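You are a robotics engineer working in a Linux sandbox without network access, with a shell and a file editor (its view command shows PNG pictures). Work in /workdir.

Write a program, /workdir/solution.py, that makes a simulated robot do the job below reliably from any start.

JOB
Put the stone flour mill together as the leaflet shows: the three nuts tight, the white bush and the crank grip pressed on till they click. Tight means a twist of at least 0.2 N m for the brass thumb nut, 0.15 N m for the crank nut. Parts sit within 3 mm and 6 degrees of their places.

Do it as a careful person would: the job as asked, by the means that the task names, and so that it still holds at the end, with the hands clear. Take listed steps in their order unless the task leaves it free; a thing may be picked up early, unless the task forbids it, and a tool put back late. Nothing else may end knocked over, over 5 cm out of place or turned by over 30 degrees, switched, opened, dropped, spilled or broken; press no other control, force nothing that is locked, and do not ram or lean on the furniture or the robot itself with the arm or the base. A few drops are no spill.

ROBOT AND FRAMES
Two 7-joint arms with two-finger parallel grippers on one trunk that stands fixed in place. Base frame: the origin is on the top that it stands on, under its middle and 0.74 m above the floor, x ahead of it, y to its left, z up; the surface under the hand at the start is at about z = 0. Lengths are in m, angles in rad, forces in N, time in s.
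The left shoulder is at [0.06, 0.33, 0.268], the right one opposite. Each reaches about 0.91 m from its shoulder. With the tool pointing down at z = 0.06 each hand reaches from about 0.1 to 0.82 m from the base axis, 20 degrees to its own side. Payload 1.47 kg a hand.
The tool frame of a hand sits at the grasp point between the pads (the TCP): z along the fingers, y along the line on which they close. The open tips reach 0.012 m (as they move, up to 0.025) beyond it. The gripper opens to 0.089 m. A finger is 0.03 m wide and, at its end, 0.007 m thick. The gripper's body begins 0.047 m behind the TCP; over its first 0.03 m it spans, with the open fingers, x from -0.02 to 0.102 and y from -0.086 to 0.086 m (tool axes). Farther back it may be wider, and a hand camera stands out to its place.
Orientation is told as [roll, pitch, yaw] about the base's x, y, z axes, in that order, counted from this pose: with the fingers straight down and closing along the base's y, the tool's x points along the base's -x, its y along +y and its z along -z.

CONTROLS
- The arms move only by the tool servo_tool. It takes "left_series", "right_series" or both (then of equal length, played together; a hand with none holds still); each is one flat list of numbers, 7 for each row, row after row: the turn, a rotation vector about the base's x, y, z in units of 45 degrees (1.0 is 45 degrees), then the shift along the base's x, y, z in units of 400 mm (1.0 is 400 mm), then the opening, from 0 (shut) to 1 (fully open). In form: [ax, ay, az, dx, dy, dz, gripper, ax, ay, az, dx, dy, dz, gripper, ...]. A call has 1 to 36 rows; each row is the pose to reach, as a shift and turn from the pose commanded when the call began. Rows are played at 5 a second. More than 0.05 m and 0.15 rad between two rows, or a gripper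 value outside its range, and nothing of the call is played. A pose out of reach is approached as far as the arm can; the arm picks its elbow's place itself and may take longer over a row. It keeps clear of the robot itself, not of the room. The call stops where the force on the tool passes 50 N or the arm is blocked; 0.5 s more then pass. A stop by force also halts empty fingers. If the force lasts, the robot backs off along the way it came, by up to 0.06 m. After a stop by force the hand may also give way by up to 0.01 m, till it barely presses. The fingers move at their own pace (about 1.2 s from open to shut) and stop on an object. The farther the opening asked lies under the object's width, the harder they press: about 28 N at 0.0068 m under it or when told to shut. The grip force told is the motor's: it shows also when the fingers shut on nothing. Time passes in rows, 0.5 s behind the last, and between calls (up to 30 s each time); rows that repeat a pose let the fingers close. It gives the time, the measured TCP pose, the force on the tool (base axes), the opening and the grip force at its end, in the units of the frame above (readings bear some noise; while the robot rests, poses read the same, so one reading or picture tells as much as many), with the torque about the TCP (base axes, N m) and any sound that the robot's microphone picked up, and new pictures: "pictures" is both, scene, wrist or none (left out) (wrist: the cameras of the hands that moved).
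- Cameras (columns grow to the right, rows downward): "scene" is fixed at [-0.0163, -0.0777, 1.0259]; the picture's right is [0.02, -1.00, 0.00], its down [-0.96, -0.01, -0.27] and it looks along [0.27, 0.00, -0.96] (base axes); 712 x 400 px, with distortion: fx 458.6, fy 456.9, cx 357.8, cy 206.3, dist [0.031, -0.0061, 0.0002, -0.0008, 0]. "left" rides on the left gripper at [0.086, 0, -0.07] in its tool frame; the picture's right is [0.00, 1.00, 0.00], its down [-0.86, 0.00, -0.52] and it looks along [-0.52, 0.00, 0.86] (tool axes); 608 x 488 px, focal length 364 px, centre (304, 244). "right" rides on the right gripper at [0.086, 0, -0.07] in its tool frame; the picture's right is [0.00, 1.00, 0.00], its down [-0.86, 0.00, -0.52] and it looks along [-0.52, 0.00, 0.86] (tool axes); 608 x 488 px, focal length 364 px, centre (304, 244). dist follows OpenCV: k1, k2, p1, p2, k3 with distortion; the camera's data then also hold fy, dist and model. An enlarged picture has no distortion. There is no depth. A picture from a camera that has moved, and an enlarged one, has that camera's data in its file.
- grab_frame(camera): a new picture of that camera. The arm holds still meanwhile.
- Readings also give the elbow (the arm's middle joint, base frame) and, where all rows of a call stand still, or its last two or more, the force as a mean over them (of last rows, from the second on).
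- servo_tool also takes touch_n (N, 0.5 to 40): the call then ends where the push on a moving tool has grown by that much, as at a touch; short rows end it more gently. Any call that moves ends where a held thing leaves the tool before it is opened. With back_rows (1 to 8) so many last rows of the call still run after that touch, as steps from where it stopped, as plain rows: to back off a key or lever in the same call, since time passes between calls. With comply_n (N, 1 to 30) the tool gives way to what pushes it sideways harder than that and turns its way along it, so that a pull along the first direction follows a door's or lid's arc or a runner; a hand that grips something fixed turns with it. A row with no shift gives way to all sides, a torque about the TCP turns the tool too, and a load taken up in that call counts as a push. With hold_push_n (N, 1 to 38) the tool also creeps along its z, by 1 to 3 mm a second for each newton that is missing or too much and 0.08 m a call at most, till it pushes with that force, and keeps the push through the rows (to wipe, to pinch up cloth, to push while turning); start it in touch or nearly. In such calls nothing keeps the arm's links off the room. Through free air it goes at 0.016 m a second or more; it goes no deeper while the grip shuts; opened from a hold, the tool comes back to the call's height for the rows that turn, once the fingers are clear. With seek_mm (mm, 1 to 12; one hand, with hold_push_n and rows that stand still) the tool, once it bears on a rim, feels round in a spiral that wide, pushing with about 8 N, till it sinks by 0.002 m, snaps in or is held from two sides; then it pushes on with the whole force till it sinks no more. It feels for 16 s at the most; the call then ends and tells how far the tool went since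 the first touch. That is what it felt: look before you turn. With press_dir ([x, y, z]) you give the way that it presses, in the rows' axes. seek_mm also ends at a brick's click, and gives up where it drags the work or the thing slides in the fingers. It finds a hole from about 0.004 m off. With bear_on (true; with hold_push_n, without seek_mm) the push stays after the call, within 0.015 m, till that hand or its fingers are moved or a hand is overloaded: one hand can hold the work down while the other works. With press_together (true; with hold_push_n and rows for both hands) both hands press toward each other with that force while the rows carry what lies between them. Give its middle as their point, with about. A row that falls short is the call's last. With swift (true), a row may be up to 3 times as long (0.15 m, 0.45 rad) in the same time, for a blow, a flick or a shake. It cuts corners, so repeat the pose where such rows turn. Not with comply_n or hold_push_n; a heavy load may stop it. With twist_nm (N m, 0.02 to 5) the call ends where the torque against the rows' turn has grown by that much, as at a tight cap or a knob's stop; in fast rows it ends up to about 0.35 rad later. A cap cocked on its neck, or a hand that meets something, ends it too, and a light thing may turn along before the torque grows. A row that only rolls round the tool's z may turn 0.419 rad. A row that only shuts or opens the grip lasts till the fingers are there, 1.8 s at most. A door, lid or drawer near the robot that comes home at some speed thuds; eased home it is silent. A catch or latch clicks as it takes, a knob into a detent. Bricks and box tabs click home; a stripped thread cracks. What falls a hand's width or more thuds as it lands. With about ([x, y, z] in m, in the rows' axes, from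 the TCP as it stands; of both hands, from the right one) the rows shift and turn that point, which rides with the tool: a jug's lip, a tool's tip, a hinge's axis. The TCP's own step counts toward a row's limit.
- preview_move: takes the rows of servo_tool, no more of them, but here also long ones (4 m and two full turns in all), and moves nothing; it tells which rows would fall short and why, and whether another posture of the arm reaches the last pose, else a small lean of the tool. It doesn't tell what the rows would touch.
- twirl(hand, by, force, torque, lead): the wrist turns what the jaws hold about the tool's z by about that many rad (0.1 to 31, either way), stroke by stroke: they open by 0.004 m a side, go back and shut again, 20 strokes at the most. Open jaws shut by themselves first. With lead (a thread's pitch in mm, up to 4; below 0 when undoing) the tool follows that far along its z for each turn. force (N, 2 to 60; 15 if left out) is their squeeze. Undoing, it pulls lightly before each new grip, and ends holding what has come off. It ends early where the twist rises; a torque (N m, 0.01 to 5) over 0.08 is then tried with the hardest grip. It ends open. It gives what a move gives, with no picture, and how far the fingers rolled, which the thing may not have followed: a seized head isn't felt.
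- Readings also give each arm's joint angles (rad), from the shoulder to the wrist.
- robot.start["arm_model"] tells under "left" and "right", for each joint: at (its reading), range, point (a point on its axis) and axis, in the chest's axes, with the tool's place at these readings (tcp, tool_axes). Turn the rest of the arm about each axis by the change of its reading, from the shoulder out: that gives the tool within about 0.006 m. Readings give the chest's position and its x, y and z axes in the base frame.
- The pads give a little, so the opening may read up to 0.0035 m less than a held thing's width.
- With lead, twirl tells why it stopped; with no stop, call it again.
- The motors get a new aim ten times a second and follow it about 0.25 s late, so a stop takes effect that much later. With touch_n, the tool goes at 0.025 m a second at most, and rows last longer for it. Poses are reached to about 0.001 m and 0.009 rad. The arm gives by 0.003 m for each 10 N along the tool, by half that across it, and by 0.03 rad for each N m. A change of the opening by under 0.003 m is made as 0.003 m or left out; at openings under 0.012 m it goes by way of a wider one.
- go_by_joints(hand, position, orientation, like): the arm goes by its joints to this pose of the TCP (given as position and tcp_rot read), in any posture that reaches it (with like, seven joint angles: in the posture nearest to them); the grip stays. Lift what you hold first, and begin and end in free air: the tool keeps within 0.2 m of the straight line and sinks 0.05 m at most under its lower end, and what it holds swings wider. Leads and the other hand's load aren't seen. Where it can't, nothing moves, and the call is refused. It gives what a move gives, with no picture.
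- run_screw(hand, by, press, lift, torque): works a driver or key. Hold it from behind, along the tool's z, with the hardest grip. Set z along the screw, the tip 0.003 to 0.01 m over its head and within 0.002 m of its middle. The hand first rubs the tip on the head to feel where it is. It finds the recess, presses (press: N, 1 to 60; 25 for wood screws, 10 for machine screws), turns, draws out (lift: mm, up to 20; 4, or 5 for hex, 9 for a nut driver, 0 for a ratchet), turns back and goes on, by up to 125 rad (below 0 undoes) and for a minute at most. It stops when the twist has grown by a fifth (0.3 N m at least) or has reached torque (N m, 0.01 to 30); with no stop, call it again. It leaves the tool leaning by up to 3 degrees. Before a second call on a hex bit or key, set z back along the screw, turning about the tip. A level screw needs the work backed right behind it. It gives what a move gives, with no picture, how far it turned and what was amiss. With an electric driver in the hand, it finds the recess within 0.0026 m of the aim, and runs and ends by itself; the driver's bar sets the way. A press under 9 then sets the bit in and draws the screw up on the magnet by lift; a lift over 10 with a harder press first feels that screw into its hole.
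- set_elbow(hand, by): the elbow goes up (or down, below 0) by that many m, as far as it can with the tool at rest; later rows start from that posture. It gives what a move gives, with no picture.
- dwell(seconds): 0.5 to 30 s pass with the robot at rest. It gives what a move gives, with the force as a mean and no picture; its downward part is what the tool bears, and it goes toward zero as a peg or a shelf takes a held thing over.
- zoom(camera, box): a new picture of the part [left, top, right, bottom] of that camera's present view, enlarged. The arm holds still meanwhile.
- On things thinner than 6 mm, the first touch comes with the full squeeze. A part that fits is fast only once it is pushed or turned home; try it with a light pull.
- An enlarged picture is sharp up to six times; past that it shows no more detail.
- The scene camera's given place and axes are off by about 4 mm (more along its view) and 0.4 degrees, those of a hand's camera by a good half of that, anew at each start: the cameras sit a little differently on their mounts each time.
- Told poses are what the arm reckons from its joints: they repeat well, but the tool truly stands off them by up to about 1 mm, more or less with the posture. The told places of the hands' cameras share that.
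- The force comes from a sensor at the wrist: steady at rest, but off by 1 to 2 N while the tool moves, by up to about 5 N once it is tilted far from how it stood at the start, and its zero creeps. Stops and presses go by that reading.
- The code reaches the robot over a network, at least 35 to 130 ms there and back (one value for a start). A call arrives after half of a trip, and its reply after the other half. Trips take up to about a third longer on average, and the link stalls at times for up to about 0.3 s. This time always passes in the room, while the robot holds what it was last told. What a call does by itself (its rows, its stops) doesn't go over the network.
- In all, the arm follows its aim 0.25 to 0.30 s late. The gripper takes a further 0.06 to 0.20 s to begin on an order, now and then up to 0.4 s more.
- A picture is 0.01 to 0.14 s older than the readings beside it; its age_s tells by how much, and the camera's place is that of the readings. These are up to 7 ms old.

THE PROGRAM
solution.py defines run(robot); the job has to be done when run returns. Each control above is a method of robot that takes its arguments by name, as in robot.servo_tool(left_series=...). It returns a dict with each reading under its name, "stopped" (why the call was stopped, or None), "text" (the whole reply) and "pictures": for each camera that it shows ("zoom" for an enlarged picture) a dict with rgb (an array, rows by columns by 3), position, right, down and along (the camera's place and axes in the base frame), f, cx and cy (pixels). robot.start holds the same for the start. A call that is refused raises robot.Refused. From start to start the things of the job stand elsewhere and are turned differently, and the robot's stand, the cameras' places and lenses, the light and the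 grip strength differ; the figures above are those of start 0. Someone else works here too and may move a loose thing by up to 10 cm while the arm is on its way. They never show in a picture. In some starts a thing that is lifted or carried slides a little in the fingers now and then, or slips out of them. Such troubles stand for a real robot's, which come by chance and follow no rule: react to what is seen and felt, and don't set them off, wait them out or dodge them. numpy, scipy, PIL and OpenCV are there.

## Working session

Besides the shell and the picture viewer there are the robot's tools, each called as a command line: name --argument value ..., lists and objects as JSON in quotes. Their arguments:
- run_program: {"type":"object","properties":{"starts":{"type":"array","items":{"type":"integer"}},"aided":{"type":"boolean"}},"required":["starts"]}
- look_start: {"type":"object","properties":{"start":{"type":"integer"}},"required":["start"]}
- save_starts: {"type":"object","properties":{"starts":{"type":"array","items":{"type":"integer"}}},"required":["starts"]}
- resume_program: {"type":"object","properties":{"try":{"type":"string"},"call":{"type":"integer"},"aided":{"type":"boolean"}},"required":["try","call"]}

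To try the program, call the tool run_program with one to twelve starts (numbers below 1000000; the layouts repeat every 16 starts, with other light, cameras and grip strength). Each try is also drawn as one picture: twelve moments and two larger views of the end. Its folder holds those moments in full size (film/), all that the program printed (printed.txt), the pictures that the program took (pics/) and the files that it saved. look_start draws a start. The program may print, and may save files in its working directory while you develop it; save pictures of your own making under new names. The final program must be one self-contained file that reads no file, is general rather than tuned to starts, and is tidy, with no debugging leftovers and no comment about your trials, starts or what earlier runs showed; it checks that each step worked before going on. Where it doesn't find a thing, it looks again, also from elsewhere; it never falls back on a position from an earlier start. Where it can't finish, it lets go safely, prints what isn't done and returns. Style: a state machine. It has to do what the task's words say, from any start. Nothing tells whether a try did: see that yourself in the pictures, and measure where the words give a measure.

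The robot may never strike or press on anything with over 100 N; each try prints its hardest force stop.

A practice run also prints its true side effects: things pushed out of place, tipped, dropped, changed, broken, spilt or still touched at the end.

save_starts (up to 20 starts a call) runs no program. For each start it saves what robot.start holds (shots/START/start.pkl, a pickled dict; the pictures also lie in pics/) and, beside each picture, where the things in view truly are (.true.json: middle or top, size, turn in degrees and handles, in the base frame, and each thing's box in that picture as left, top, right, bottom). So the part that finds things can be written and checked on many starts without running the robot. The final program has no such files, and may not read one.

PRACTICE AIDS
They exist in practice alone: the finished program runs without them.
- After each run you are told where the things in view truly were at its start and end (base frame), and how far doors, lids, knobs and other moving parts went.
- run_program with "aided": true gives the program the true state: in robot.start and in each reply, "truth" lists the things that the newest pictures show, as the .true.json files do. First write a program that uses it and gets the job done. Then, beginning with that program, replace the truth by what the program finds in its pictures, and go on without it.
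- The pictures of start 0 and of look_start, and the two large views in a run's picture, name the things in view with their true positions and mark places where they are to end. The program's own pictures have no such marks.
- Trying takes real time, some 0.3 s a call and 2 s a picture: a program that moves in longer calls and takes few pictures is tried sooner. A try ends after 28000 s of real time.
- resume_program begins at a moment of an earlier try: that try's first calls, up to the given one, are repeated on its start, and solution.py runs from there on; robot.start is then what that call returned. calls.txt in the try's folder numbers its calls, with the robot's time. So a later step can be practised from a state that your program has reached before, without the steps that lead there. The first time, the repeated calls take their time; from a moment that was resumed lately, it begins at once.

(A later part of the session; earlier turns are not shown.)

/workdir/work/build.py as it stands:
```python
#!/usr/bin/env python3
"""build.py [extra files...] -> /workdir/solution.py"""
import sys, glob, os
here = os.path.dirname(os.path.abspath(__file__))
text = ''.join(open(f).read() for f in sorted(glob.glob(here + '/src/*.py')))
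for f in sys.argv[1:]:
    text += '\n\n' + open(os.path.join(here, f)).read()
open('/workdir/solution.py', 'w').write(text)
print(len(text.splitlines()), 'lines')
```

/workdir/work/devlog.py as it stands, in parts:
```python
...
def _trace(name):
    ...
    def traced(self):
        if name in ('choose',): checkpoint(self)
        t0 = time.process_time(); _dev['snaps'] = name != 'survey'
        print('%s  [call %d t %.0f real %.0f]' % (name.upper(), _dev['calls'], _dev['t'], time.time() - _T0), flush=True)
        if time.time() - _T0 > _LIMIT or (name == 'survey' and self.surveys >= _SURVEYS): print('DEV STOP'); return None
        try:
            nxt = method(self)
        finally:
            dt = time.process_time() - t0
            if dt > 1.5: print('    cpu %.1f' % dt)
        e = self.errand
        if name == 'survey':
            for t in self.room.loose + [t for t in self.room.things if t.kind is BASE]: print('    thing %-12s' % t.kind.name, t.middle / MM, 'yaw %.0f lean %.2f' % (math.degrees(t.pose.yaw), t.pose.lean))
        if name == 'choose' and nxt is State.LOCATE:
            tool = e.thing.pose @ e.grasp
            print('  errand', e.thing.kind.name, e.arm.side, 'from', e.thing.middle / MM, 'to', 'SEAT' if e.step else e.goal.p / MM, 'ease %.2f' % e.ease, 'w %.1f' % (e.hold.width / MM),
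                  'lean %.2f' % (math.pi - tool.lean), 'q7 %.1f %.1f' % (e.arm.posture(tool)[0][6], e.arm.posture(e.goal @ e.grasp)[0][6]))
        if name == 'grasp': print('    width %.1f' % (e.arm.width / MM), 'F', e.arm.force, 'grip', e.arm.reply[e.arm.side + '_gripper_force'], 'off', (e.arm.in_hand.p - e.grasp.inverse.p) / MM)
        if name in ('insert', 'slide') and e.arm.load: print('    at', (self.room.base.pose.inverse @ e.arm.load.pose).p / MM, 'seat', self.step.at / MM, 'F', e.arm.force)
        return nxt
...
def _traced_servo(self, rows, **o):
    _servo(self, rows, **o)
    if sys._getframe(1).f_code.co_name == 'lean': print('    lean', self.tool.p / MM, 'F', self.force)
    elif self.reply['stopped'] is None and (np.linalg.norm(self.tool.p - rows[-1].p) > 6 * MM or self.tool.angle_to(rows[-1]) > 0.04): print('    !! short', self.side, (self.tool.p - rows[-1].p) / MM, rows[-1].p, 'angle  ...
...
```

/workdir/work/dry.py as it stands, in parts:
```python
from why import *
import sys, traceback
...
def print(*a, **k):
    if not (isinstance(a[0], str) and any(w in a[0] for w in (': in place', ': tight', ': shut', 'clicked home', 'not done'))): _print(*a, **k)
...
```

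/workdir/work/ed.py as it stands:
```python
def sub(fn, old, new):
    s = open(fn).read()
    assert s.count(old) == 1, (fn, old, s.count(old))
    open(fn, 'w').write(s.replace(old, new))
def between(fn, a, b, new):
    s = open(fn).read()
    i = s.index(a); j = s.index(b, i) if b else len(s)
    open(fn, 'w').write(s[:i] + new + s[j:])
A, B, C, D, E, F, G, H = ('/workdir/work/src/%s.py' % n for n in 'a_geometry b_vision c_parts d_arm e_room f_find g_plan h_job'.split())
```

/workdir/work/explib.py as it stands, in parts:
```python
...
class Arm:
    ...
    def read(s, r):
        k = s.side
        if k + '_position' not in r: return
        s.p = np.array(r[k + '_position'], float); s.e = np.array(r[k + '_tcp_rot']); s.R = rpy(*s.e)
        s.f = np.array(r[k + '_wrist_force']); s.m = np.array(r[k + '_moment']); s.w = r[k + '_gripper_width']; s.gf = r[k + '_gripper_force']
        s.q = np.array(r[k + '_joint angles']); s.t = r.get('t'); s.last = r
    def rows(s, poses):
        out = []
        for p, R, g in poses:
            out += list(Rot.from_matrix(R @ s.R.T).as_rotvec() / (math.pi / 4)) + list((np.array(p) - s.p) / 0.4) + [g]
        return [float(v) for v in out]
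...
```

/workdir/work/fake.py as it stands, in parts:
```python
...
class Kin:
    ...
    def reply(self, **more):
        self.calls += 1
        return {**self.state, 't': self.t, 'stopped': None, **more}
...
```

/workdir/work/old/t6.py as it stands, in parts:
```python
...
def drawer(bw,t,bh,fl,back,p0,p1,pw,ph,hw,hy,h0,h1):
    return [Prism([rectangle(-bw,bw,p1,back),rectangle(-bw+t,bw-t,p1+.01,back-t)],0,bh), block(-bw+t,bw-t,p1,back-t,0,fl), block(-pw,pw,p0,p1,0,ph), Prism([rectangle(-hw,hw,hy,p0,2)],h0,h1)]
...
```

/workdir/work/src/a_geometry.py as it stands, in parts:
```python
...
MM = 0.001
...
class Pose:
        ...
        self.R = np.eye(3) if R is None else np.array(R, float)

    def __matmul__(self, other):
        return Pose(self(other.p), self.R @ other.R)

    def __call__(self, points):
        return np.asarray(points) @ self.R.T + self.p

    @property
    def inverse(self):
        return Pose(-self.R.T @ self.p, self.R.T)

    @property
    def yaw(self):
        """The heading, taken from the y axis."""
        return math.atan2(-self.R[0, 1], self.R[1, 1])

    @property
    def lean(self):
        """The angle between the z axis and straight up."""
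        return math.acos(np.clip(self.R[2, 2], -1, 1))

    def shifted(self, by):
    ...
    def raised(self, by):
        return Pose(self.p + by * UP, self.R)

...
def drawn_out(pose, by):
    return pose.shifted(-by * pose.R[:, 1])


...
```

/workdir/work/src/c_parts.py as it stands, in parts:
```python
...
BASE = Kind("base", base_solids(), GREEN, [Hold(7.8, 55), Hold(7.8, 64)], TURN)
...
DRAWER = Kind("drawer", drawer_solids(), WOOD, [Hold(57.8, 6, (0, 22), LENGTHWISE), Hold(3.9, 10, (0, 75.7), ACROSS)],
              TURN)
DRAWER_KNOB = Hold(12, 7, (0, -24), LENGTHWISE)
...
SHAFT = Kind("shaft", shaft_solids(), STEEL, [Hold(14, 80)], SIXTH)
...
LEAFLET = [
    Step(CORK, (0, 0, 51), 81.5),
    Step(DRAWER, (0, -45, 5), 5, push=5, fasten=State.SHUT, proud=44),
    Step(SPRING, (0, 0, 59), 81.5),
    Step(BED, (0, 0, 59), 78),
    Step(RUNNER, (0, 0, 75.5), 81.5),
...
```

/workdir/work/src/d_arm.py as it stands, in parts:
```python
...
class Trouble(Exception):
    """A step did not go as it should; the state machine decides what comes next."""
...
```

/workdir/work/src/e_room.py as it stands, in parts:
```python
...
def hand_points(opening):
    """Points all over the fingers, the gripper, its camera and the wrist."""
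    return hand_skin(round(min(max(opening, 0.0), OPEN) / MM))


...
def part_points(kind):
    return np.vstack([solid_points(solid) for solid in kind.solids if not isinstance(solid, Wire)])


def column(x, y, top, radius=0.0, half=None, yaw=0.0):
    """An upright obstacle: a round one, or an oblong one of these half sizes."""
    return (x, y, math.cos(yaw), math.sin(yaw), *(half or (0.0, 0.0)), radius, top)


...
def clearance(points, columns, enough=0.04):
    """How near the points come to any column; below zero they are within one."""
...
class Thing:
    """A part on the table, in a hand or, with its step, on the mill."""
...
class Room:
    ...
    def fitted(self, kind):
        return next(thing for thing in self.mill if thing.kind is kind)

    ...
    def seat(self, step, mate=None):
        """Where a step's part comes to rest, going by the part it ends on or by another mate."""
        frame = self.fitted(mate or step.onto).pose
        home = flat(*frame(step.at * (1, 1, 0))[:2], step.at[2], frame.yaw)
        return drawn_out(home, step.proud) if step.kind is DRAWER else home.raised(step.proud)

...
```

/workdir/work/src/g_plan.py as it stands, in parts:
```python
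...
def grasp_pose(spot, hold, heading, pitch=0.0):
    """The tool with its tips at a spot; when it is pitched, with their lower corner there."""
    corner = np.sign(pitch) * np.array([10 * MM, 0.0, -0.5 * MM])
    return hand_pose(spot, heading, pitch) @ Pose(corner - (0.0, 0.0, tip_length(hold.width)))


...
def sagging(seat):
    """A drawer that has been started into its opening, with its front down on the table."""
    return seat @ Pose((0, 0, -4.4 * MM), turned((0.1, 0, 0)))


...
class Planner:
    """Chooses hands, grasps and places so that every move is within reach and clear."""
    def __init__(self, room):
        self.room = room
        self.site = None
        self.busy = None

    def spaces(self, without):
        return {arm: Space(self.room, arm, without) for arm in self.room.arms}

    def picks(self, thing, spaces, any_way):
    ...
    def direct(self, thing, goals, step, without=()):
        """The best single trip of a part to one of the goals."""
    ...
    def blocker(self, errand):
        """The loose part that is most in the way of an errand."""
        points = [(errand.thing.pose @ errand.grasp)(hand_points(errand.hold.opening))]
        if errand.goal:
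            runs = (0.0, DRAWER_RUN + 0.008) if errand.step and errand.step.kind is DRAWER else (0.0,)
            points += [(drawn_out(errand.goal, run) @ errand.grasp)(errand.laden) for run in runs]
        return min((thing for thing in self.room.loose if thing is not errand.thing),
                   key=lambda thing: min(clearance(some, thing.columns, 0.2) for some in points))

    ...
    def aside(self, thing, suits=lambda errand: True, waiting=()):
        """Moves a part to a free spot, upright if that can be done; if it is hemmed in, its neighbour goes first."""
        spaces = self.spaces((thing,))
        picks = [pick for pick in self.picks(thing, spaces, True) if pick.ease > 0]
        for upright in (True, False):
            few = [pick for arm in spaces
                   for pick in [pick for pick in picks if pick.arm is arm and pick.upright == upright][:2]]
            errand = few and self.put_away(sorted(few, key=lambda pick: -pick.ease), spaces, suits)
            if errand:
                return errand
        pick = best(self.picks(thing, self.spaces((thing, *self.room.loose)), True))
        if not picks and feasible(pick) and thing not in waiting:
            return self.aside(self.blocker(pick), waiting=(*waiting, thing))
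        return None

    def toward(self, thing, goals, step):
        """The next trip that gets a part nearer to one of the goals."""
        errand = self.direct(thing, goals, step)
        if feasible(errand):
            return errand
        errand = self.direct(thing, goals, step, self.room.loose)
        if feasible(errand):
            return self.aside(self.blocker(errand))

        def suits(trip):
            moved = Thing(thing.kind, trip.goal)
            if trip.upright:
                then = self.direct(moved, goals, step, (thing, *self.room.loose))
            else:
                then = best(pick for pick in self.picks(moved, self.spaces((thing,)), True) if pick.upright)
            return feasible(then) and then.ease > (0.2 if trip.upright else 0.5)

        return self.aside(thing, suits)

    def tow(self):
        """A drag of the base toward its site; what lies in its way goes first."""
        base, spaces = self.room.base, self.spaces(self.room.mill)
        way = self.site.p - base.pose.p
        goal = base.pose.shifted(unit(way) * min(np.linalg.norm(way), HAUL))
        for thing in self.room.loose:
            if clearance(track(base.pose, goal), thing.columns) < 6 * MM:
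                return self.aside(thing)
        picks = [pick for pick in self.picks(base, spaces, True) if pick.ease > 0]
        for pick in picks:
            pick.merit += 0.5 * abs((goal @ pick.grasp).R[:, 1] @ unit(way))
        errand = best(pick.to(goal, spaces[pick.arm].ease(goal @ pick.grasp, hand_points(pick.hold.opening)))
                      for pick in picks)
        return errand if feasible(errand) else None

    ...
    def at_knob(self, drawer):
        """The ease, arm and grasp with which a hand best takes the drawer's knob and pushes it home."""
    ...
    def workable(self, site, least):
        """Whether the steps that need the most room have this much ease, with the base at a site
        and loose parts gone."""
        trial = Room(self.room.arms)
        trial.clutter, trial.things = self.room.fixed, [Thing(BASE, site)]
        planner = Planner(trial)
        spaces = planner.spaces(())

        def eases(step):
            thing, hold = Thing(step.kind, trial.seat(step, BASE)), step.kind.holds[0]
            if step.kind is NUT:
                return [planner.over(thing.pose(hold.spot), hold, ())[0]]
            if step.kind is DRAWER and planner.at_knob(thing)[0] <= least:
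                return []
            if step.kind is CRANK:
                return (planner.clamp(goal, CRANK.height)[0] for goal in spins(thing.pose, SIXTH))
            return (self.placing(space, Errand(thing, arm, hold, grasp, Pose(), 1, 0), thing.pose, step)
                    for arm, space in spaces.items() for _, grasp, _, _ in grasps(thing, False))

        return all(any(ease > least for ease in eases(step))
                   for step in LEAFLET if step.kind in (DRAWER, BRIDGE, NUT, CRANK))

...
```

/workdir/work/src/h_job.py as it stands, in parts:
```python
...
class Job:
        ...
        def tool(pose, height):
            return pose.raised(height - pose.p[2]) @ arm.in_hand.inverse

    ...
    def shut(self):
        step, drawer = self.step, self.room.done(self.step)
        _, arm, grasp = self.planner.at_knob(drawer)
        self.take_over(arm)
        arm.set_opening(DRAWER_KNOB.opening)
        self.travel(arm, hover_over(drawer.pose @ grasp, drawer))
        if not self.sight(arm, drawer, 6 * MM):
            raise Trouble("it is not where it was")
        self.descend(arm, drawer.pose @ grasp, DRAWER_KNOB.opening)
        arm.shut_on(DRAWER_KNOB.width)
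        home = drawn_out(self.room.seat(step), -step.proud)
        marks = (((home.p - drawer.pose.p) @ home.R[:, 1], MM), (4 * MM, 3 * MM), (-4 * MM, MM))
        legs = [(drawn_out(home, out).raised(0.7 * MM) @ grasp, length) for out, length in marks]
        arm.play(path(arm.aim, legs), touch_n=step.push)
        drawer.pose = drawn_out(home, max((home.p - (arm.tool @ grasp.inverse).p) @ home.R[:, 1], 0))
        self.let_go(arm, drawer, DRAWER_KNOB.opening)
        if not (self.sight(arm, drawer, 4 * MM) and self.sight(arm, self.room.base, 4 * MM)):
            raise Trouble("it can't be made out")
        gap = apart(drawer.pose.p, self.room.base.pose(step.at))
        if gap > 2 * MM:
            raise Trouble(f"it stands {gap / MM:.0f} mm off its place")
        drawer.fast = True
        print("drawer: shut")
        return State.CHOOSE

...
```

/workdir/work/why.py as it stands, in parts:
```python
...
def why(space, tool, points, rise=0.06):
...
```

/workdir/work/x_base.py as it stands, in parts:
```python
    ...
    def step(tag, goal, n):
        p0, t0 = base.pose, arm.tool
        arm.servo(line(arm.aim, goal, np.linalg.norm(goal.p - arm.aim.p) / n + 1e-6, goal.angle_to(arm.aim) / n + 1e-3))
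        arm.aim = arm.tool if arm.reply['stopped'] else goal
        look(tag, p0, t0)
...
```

```bash
cd /workdir/work; python3 - <<'E'
from ed import *
sub(E, '''    @property
    def base(self):''', '''    @property
    def movable(self):
        """The loose parts that can be put aside; the shaft only stands in its holder."""
        return [thing for thing in self.loose if thing.kind is not SHAFT or thing.pose.lean > 0.5]

    @property
    def base(self):''')
sub(G, 'return min((thing for thing in self.room.loose if thing is not errand.thing),', 'return min((thing for thing in self.room.movable if thing is not errand.thing),')
sub(G, 'self.spaces((thing, *self.room.loose)), True))', 'self.spaces((thing, *self.room.movable)), True))')
sub(G, 'errand = self.direct(thing, goals, step, self.room.loose)', 'errand = self.direct(thing, goals, step, self.room.movable)')
sub(G, 'then = self.direct(moved, goals, step, (thing, *self.room.loose))', 'then = self.direct(moved, goals, step, (thing, *self.room.movable))')
sub(G, '''        for thing in self.room.loose:
            if clearance(track''', '''        for thing in self.room.movable:
            if clearance(track''')
sub(G, '''        trial.clutter, trial.things = self.room.fixed, [Thing(BASE, site)]
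''', '''        trial.clutter = self.room.fixed
        trial.things = [Thing(BASE, site), *(thing for thing in self.room.loose if thing not in self.room.movable)]
''')
sub(G, 'planner.at_knob(thing)[0] <= least', 'planner.at_knob(Thing(DRAWER, sagging(thing.pose)))[0] <= least')
E
cat > t22.py <<'E'
from why import *
import sys
sys.argv = ['', sys.argv[1]]
_at = Planner.at_knob
def at(self, drawer):
    r = _at(self, drawer)
    if drawer.step:
        home = drawn_out(self.room.seat(LEAFLET[1]), 8 * MM - LEAFLET[1].proud)
        for (arm, space), heading in itertools.product(self.spaces((drawer,)).items(), DRAWER_KNOB.headings):
            grasp = grasp_pose(DRAWER_KNOB.spot, DRAWER_KNOB, heading)
            for pose in (drawer.pose, home): print(arm.side, heading, why(space, pose.raised(5 * MM) @ grasp, hand_points(DRAWER_KNOB.opening)))
    return r
Planner.at_knob = at
exec(open('dry.py').read().replace('from why import *', ''))
E
python3 t22.py 11 | cut -c1-170 | head -20; python3 dry.py 3 | cut -c1-170
```

```text
layout 11
   cork pad: drawer right from [ 0.24 -0.1 ] to (array([0.33, 0.07]), -90) ease 1.20 w 58 lean 0.00 cpu 1
   cork pad: base right from [ 0.08 -0.16] to (array([ 0.13, -0.14]), -153) ease 1.19 w 8 lean 0.40 cpu 0
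   cork pad: base right from [ 0.14 -0.14] to (array([ 0.18, -0.12]), -153) ease 1.18 w 8 lean 0.20 cpu 0
   cork pad: base right from [ 0.19 -0.12] to (array([ 0.23, -0.1 ]), -153) ease 1.18 w 8 lean 0.00 cpu 1
   drawer: drawer right from [0.36 0.07] to SEAT ease 0.16 w 58 lean 0.00 cpu 0
left 1.5707963267948966 hand(pt [-15. -14.  25.] col [ 0.18 -0.01] top 0.02)=-0.68 q7^=-0.44
left 1.5707963267948966 q7=-0.49 q7^=-0.49
left 4.71238898038469 hand(pt [15. 14. 25.] col [ 0.18 -0.01] top 0.02)=-0.68 q6=1.48
left 4.71238898038469 hand(pt [-15.  14.  25.] col [ 0.18 -0.01] top 0.02)=-0.24 q6=2.93
right 1.5707963267948966 hand(pt [-15. -14.  25.] col [ 0.18 -0.01] top 0.02)=-0.68 q6=3.04
right 1.5707963267948966 hand(pt [ 15. -14.  25.] col [ 0.18 -0.01] top 0.02)=-0.24 q6=2.68
right 4.71238898038469 hand(pt [15. 14. 25.] col [ 0.18 -0.01] top 0.02)=-0.68 q7=0.48
right 4.71238898038469 hand(pt [-15.  14.  25.] col [ 0.18 -0.01] top 0.02)=-0.24 q7=0.87
      ?? limit left [0.184 0.007 0.24 ] [ 1.211 -0.514  0.     2.513 -0.013  1.046 -3.021] 0.32025048244686805
      ?? limit left [0.184 0.007 0.096] [ 1.208 -0.241  0.     2.755 -0.022  0.531 -3.012] 0.3891167212143506
      ?? limit left [ 0.207 -0.039  0.038] [ 1.19   0.136  0.     2.521  0.     0.487 -3.048] 0.32245985081442174
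      ?? limit left [ 0.207 -0.039  0.093] [ 1.19  -0.014  0.     2.494  0.     0.664 -3.048] 0.3150017622063527
      ?? limit left [ 0.207 -0.039  0.1  ] [ 1.19  -0.032  0.     2.488  0.     0.688 -3.048] 0.31331190156969263
   runner stone: runner stone left from [0.17 0.26] to (array([0.18, 0.17]), -60) ease 0.47 w 48 lean 0.40 cpu 0
layout 3
   cork pad: base right from [ 0.35 -0.08] to (array([ 0.32, -0.05]), 114) ease 1.24 w 8 lean 0.00 cpu 1
   cork pad: base right from [ 0.31 -0.05] to (array([ 0.3 , -0.03]), 114) ease 1.24 w 8 lean 0.00 cpu 1
   cork pad: cork pad right from [0.16 0.27] to (array([0.25, 0.22]), 0) ease 0.65 w 47 lean 0.40 cpu 1
   drawer: casing right from [0.42 0.08] to (array([0.34, 0.17]), 30) ease 1.24 w 60 lean 0.00 cpu 0
   lid: lid right from [ 0.19 -0.4 ] to (array([ 0.23, -0.25]), 60) ease 1.17 w 59 lean 0.40 cpu 0
   lid: lid left from [ 0.23 -0.25] to SEAT ease 0.26 w 59 lean 0.00 cpu 0
   bush: bush right from [ 0.27 -0.4 ] to SEAT ease 0.42 w 27 lean 0.00 cpu 0
   crank nut: crank nut right from [0.26 0.09] to (array([0.28, 0.12]), -30) ease 1.09 w 27 lean 0.40 cpu 1
   crank grip: crank grip left from [0.36 0.26] to (array([0.33, 0.19]), 41) ease 1.21 w 25 lean 0.00 cpu 0
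   crank grip: crank grip left from [0.34 0.2 ] to (array([0.52, 0.04]), -120) ease 0.62 w 25 lean 0.60 cpu 1
   => finished True trips 27 sim 590 calls 368 cpu 13
```

```bash
cd /workdir/work; python3 - <<'E'
from ed import *
sub(G, '''        self.site = None
        goals =''', '''        self.site = None
        lane = [column(*base((0, -0.11, 0))[:2], 1, half=(0.052, 0.065), yaw=base.yaw)]
        for thing in room.movable if step.kind is DRAWER else ():
            if clearance(thing.pose(part_points(thing.kind)), lane) < 0 and thing.kind is not DRAWER:
                return self.aside(thing)
        goals =''')
sub(H, '''        _, arm, grasp = self.planner.at_knob(drawer)
''', '''        ease, arm, grasp = self.planner.at_knob(drawer)
        if ease <= 0:
            raise Trouble("no hand gets at its knob")
''')
sub('devlog.py', "if name in ('insert', 'slide') and e.arm.load:", "if name == 'shut': print('    at', (self.room.base.pose.inverse @ self.room.fitted(DRAWER).pose).p / MM)\n        if name == 'drag': print('    base', self.room.base.pose.p / MM, '%.1f' % math.degrees(self.room.base.pose.yaw))\n        if name in ('insert', 'slide') and e.arm.load:")
sub('devlog.py', "if sys._getframe(1).f_code.co_name == 'lean':", "if o.get('touch_n') and sys._getframe(2).f_code.co_name in ('slide', 'shut') or sys._getframe(1).f_code.co_name == 'haul': print('    --', (self.tool.p - rows[-1].p) / MM, 'F', self.force, self.reply['stopped'])\n    if sys._getframe(1).f_code.co_name == 'lean':")
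E
(python3 dry.py 0,1,2,3,4,5,6,7 > d1.txt 2>&1 &  python3 dry.py 8,9,10,11,12,13,14,15 > d2.txt 2>&1; wait); cat d1.txt d2.txt | cut -c1-170 | grep -v "^   [a-z ]*: [a-z ]* \(left\|right\) from"; python3 build.py devlog.py
```

```text
layout 0
   => finished True trips 25 sim 577 calls 361 cpu 12
layout 1
   => finished True trips 28 sim 654 calls 403 cpu 13
layout 2
   => finished True trips 26 sim 649 calls 390 cpu 16
layout 3
   => finished True trips 27 sim 590 calls 368 cpu 14
layout 4
   => finished True trips 26 sim 631 calls 391 cpu 14
layout 5
   => finished True trips 27 sim 614 calls 372 cpu 15
layout 6
   => finished True trips 26 sim 600 calls 367 cpu 15
layout 7
   NO ROUTE left [ 0.248 -0.216  0.108] -> [ 0.08  -0.138  0.088] load None comfort -1.00 locate
drawer: could not look at a part from close by: the left hand did not get there
   => finished True trips 27 sim 619 calls 381 cpu 17
layout 8
   => finished True trips 26 sim 583 calls 364 cpu 12
layout 9
   => finished True trips 24 sim 605 calls 365 cpu 14
layout 10
   => finished True trips 24 sim 555 calls 351 cpu 11
layout 11
   => finished True trips 27 sim 599 calls 368 cpu 13
layout 12
   => finished True trips 23 sim 527 calls 335 cpu 12
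layout 13
   => finished True trips 24 sim 589 calls 362 cpu 15
layout 14
   => finished True trips 24 sim 573 calls 357 cpu 12
layout 15
   => finished True trips 23 sim 555 calls 345 cpu 11
2486 lines
```

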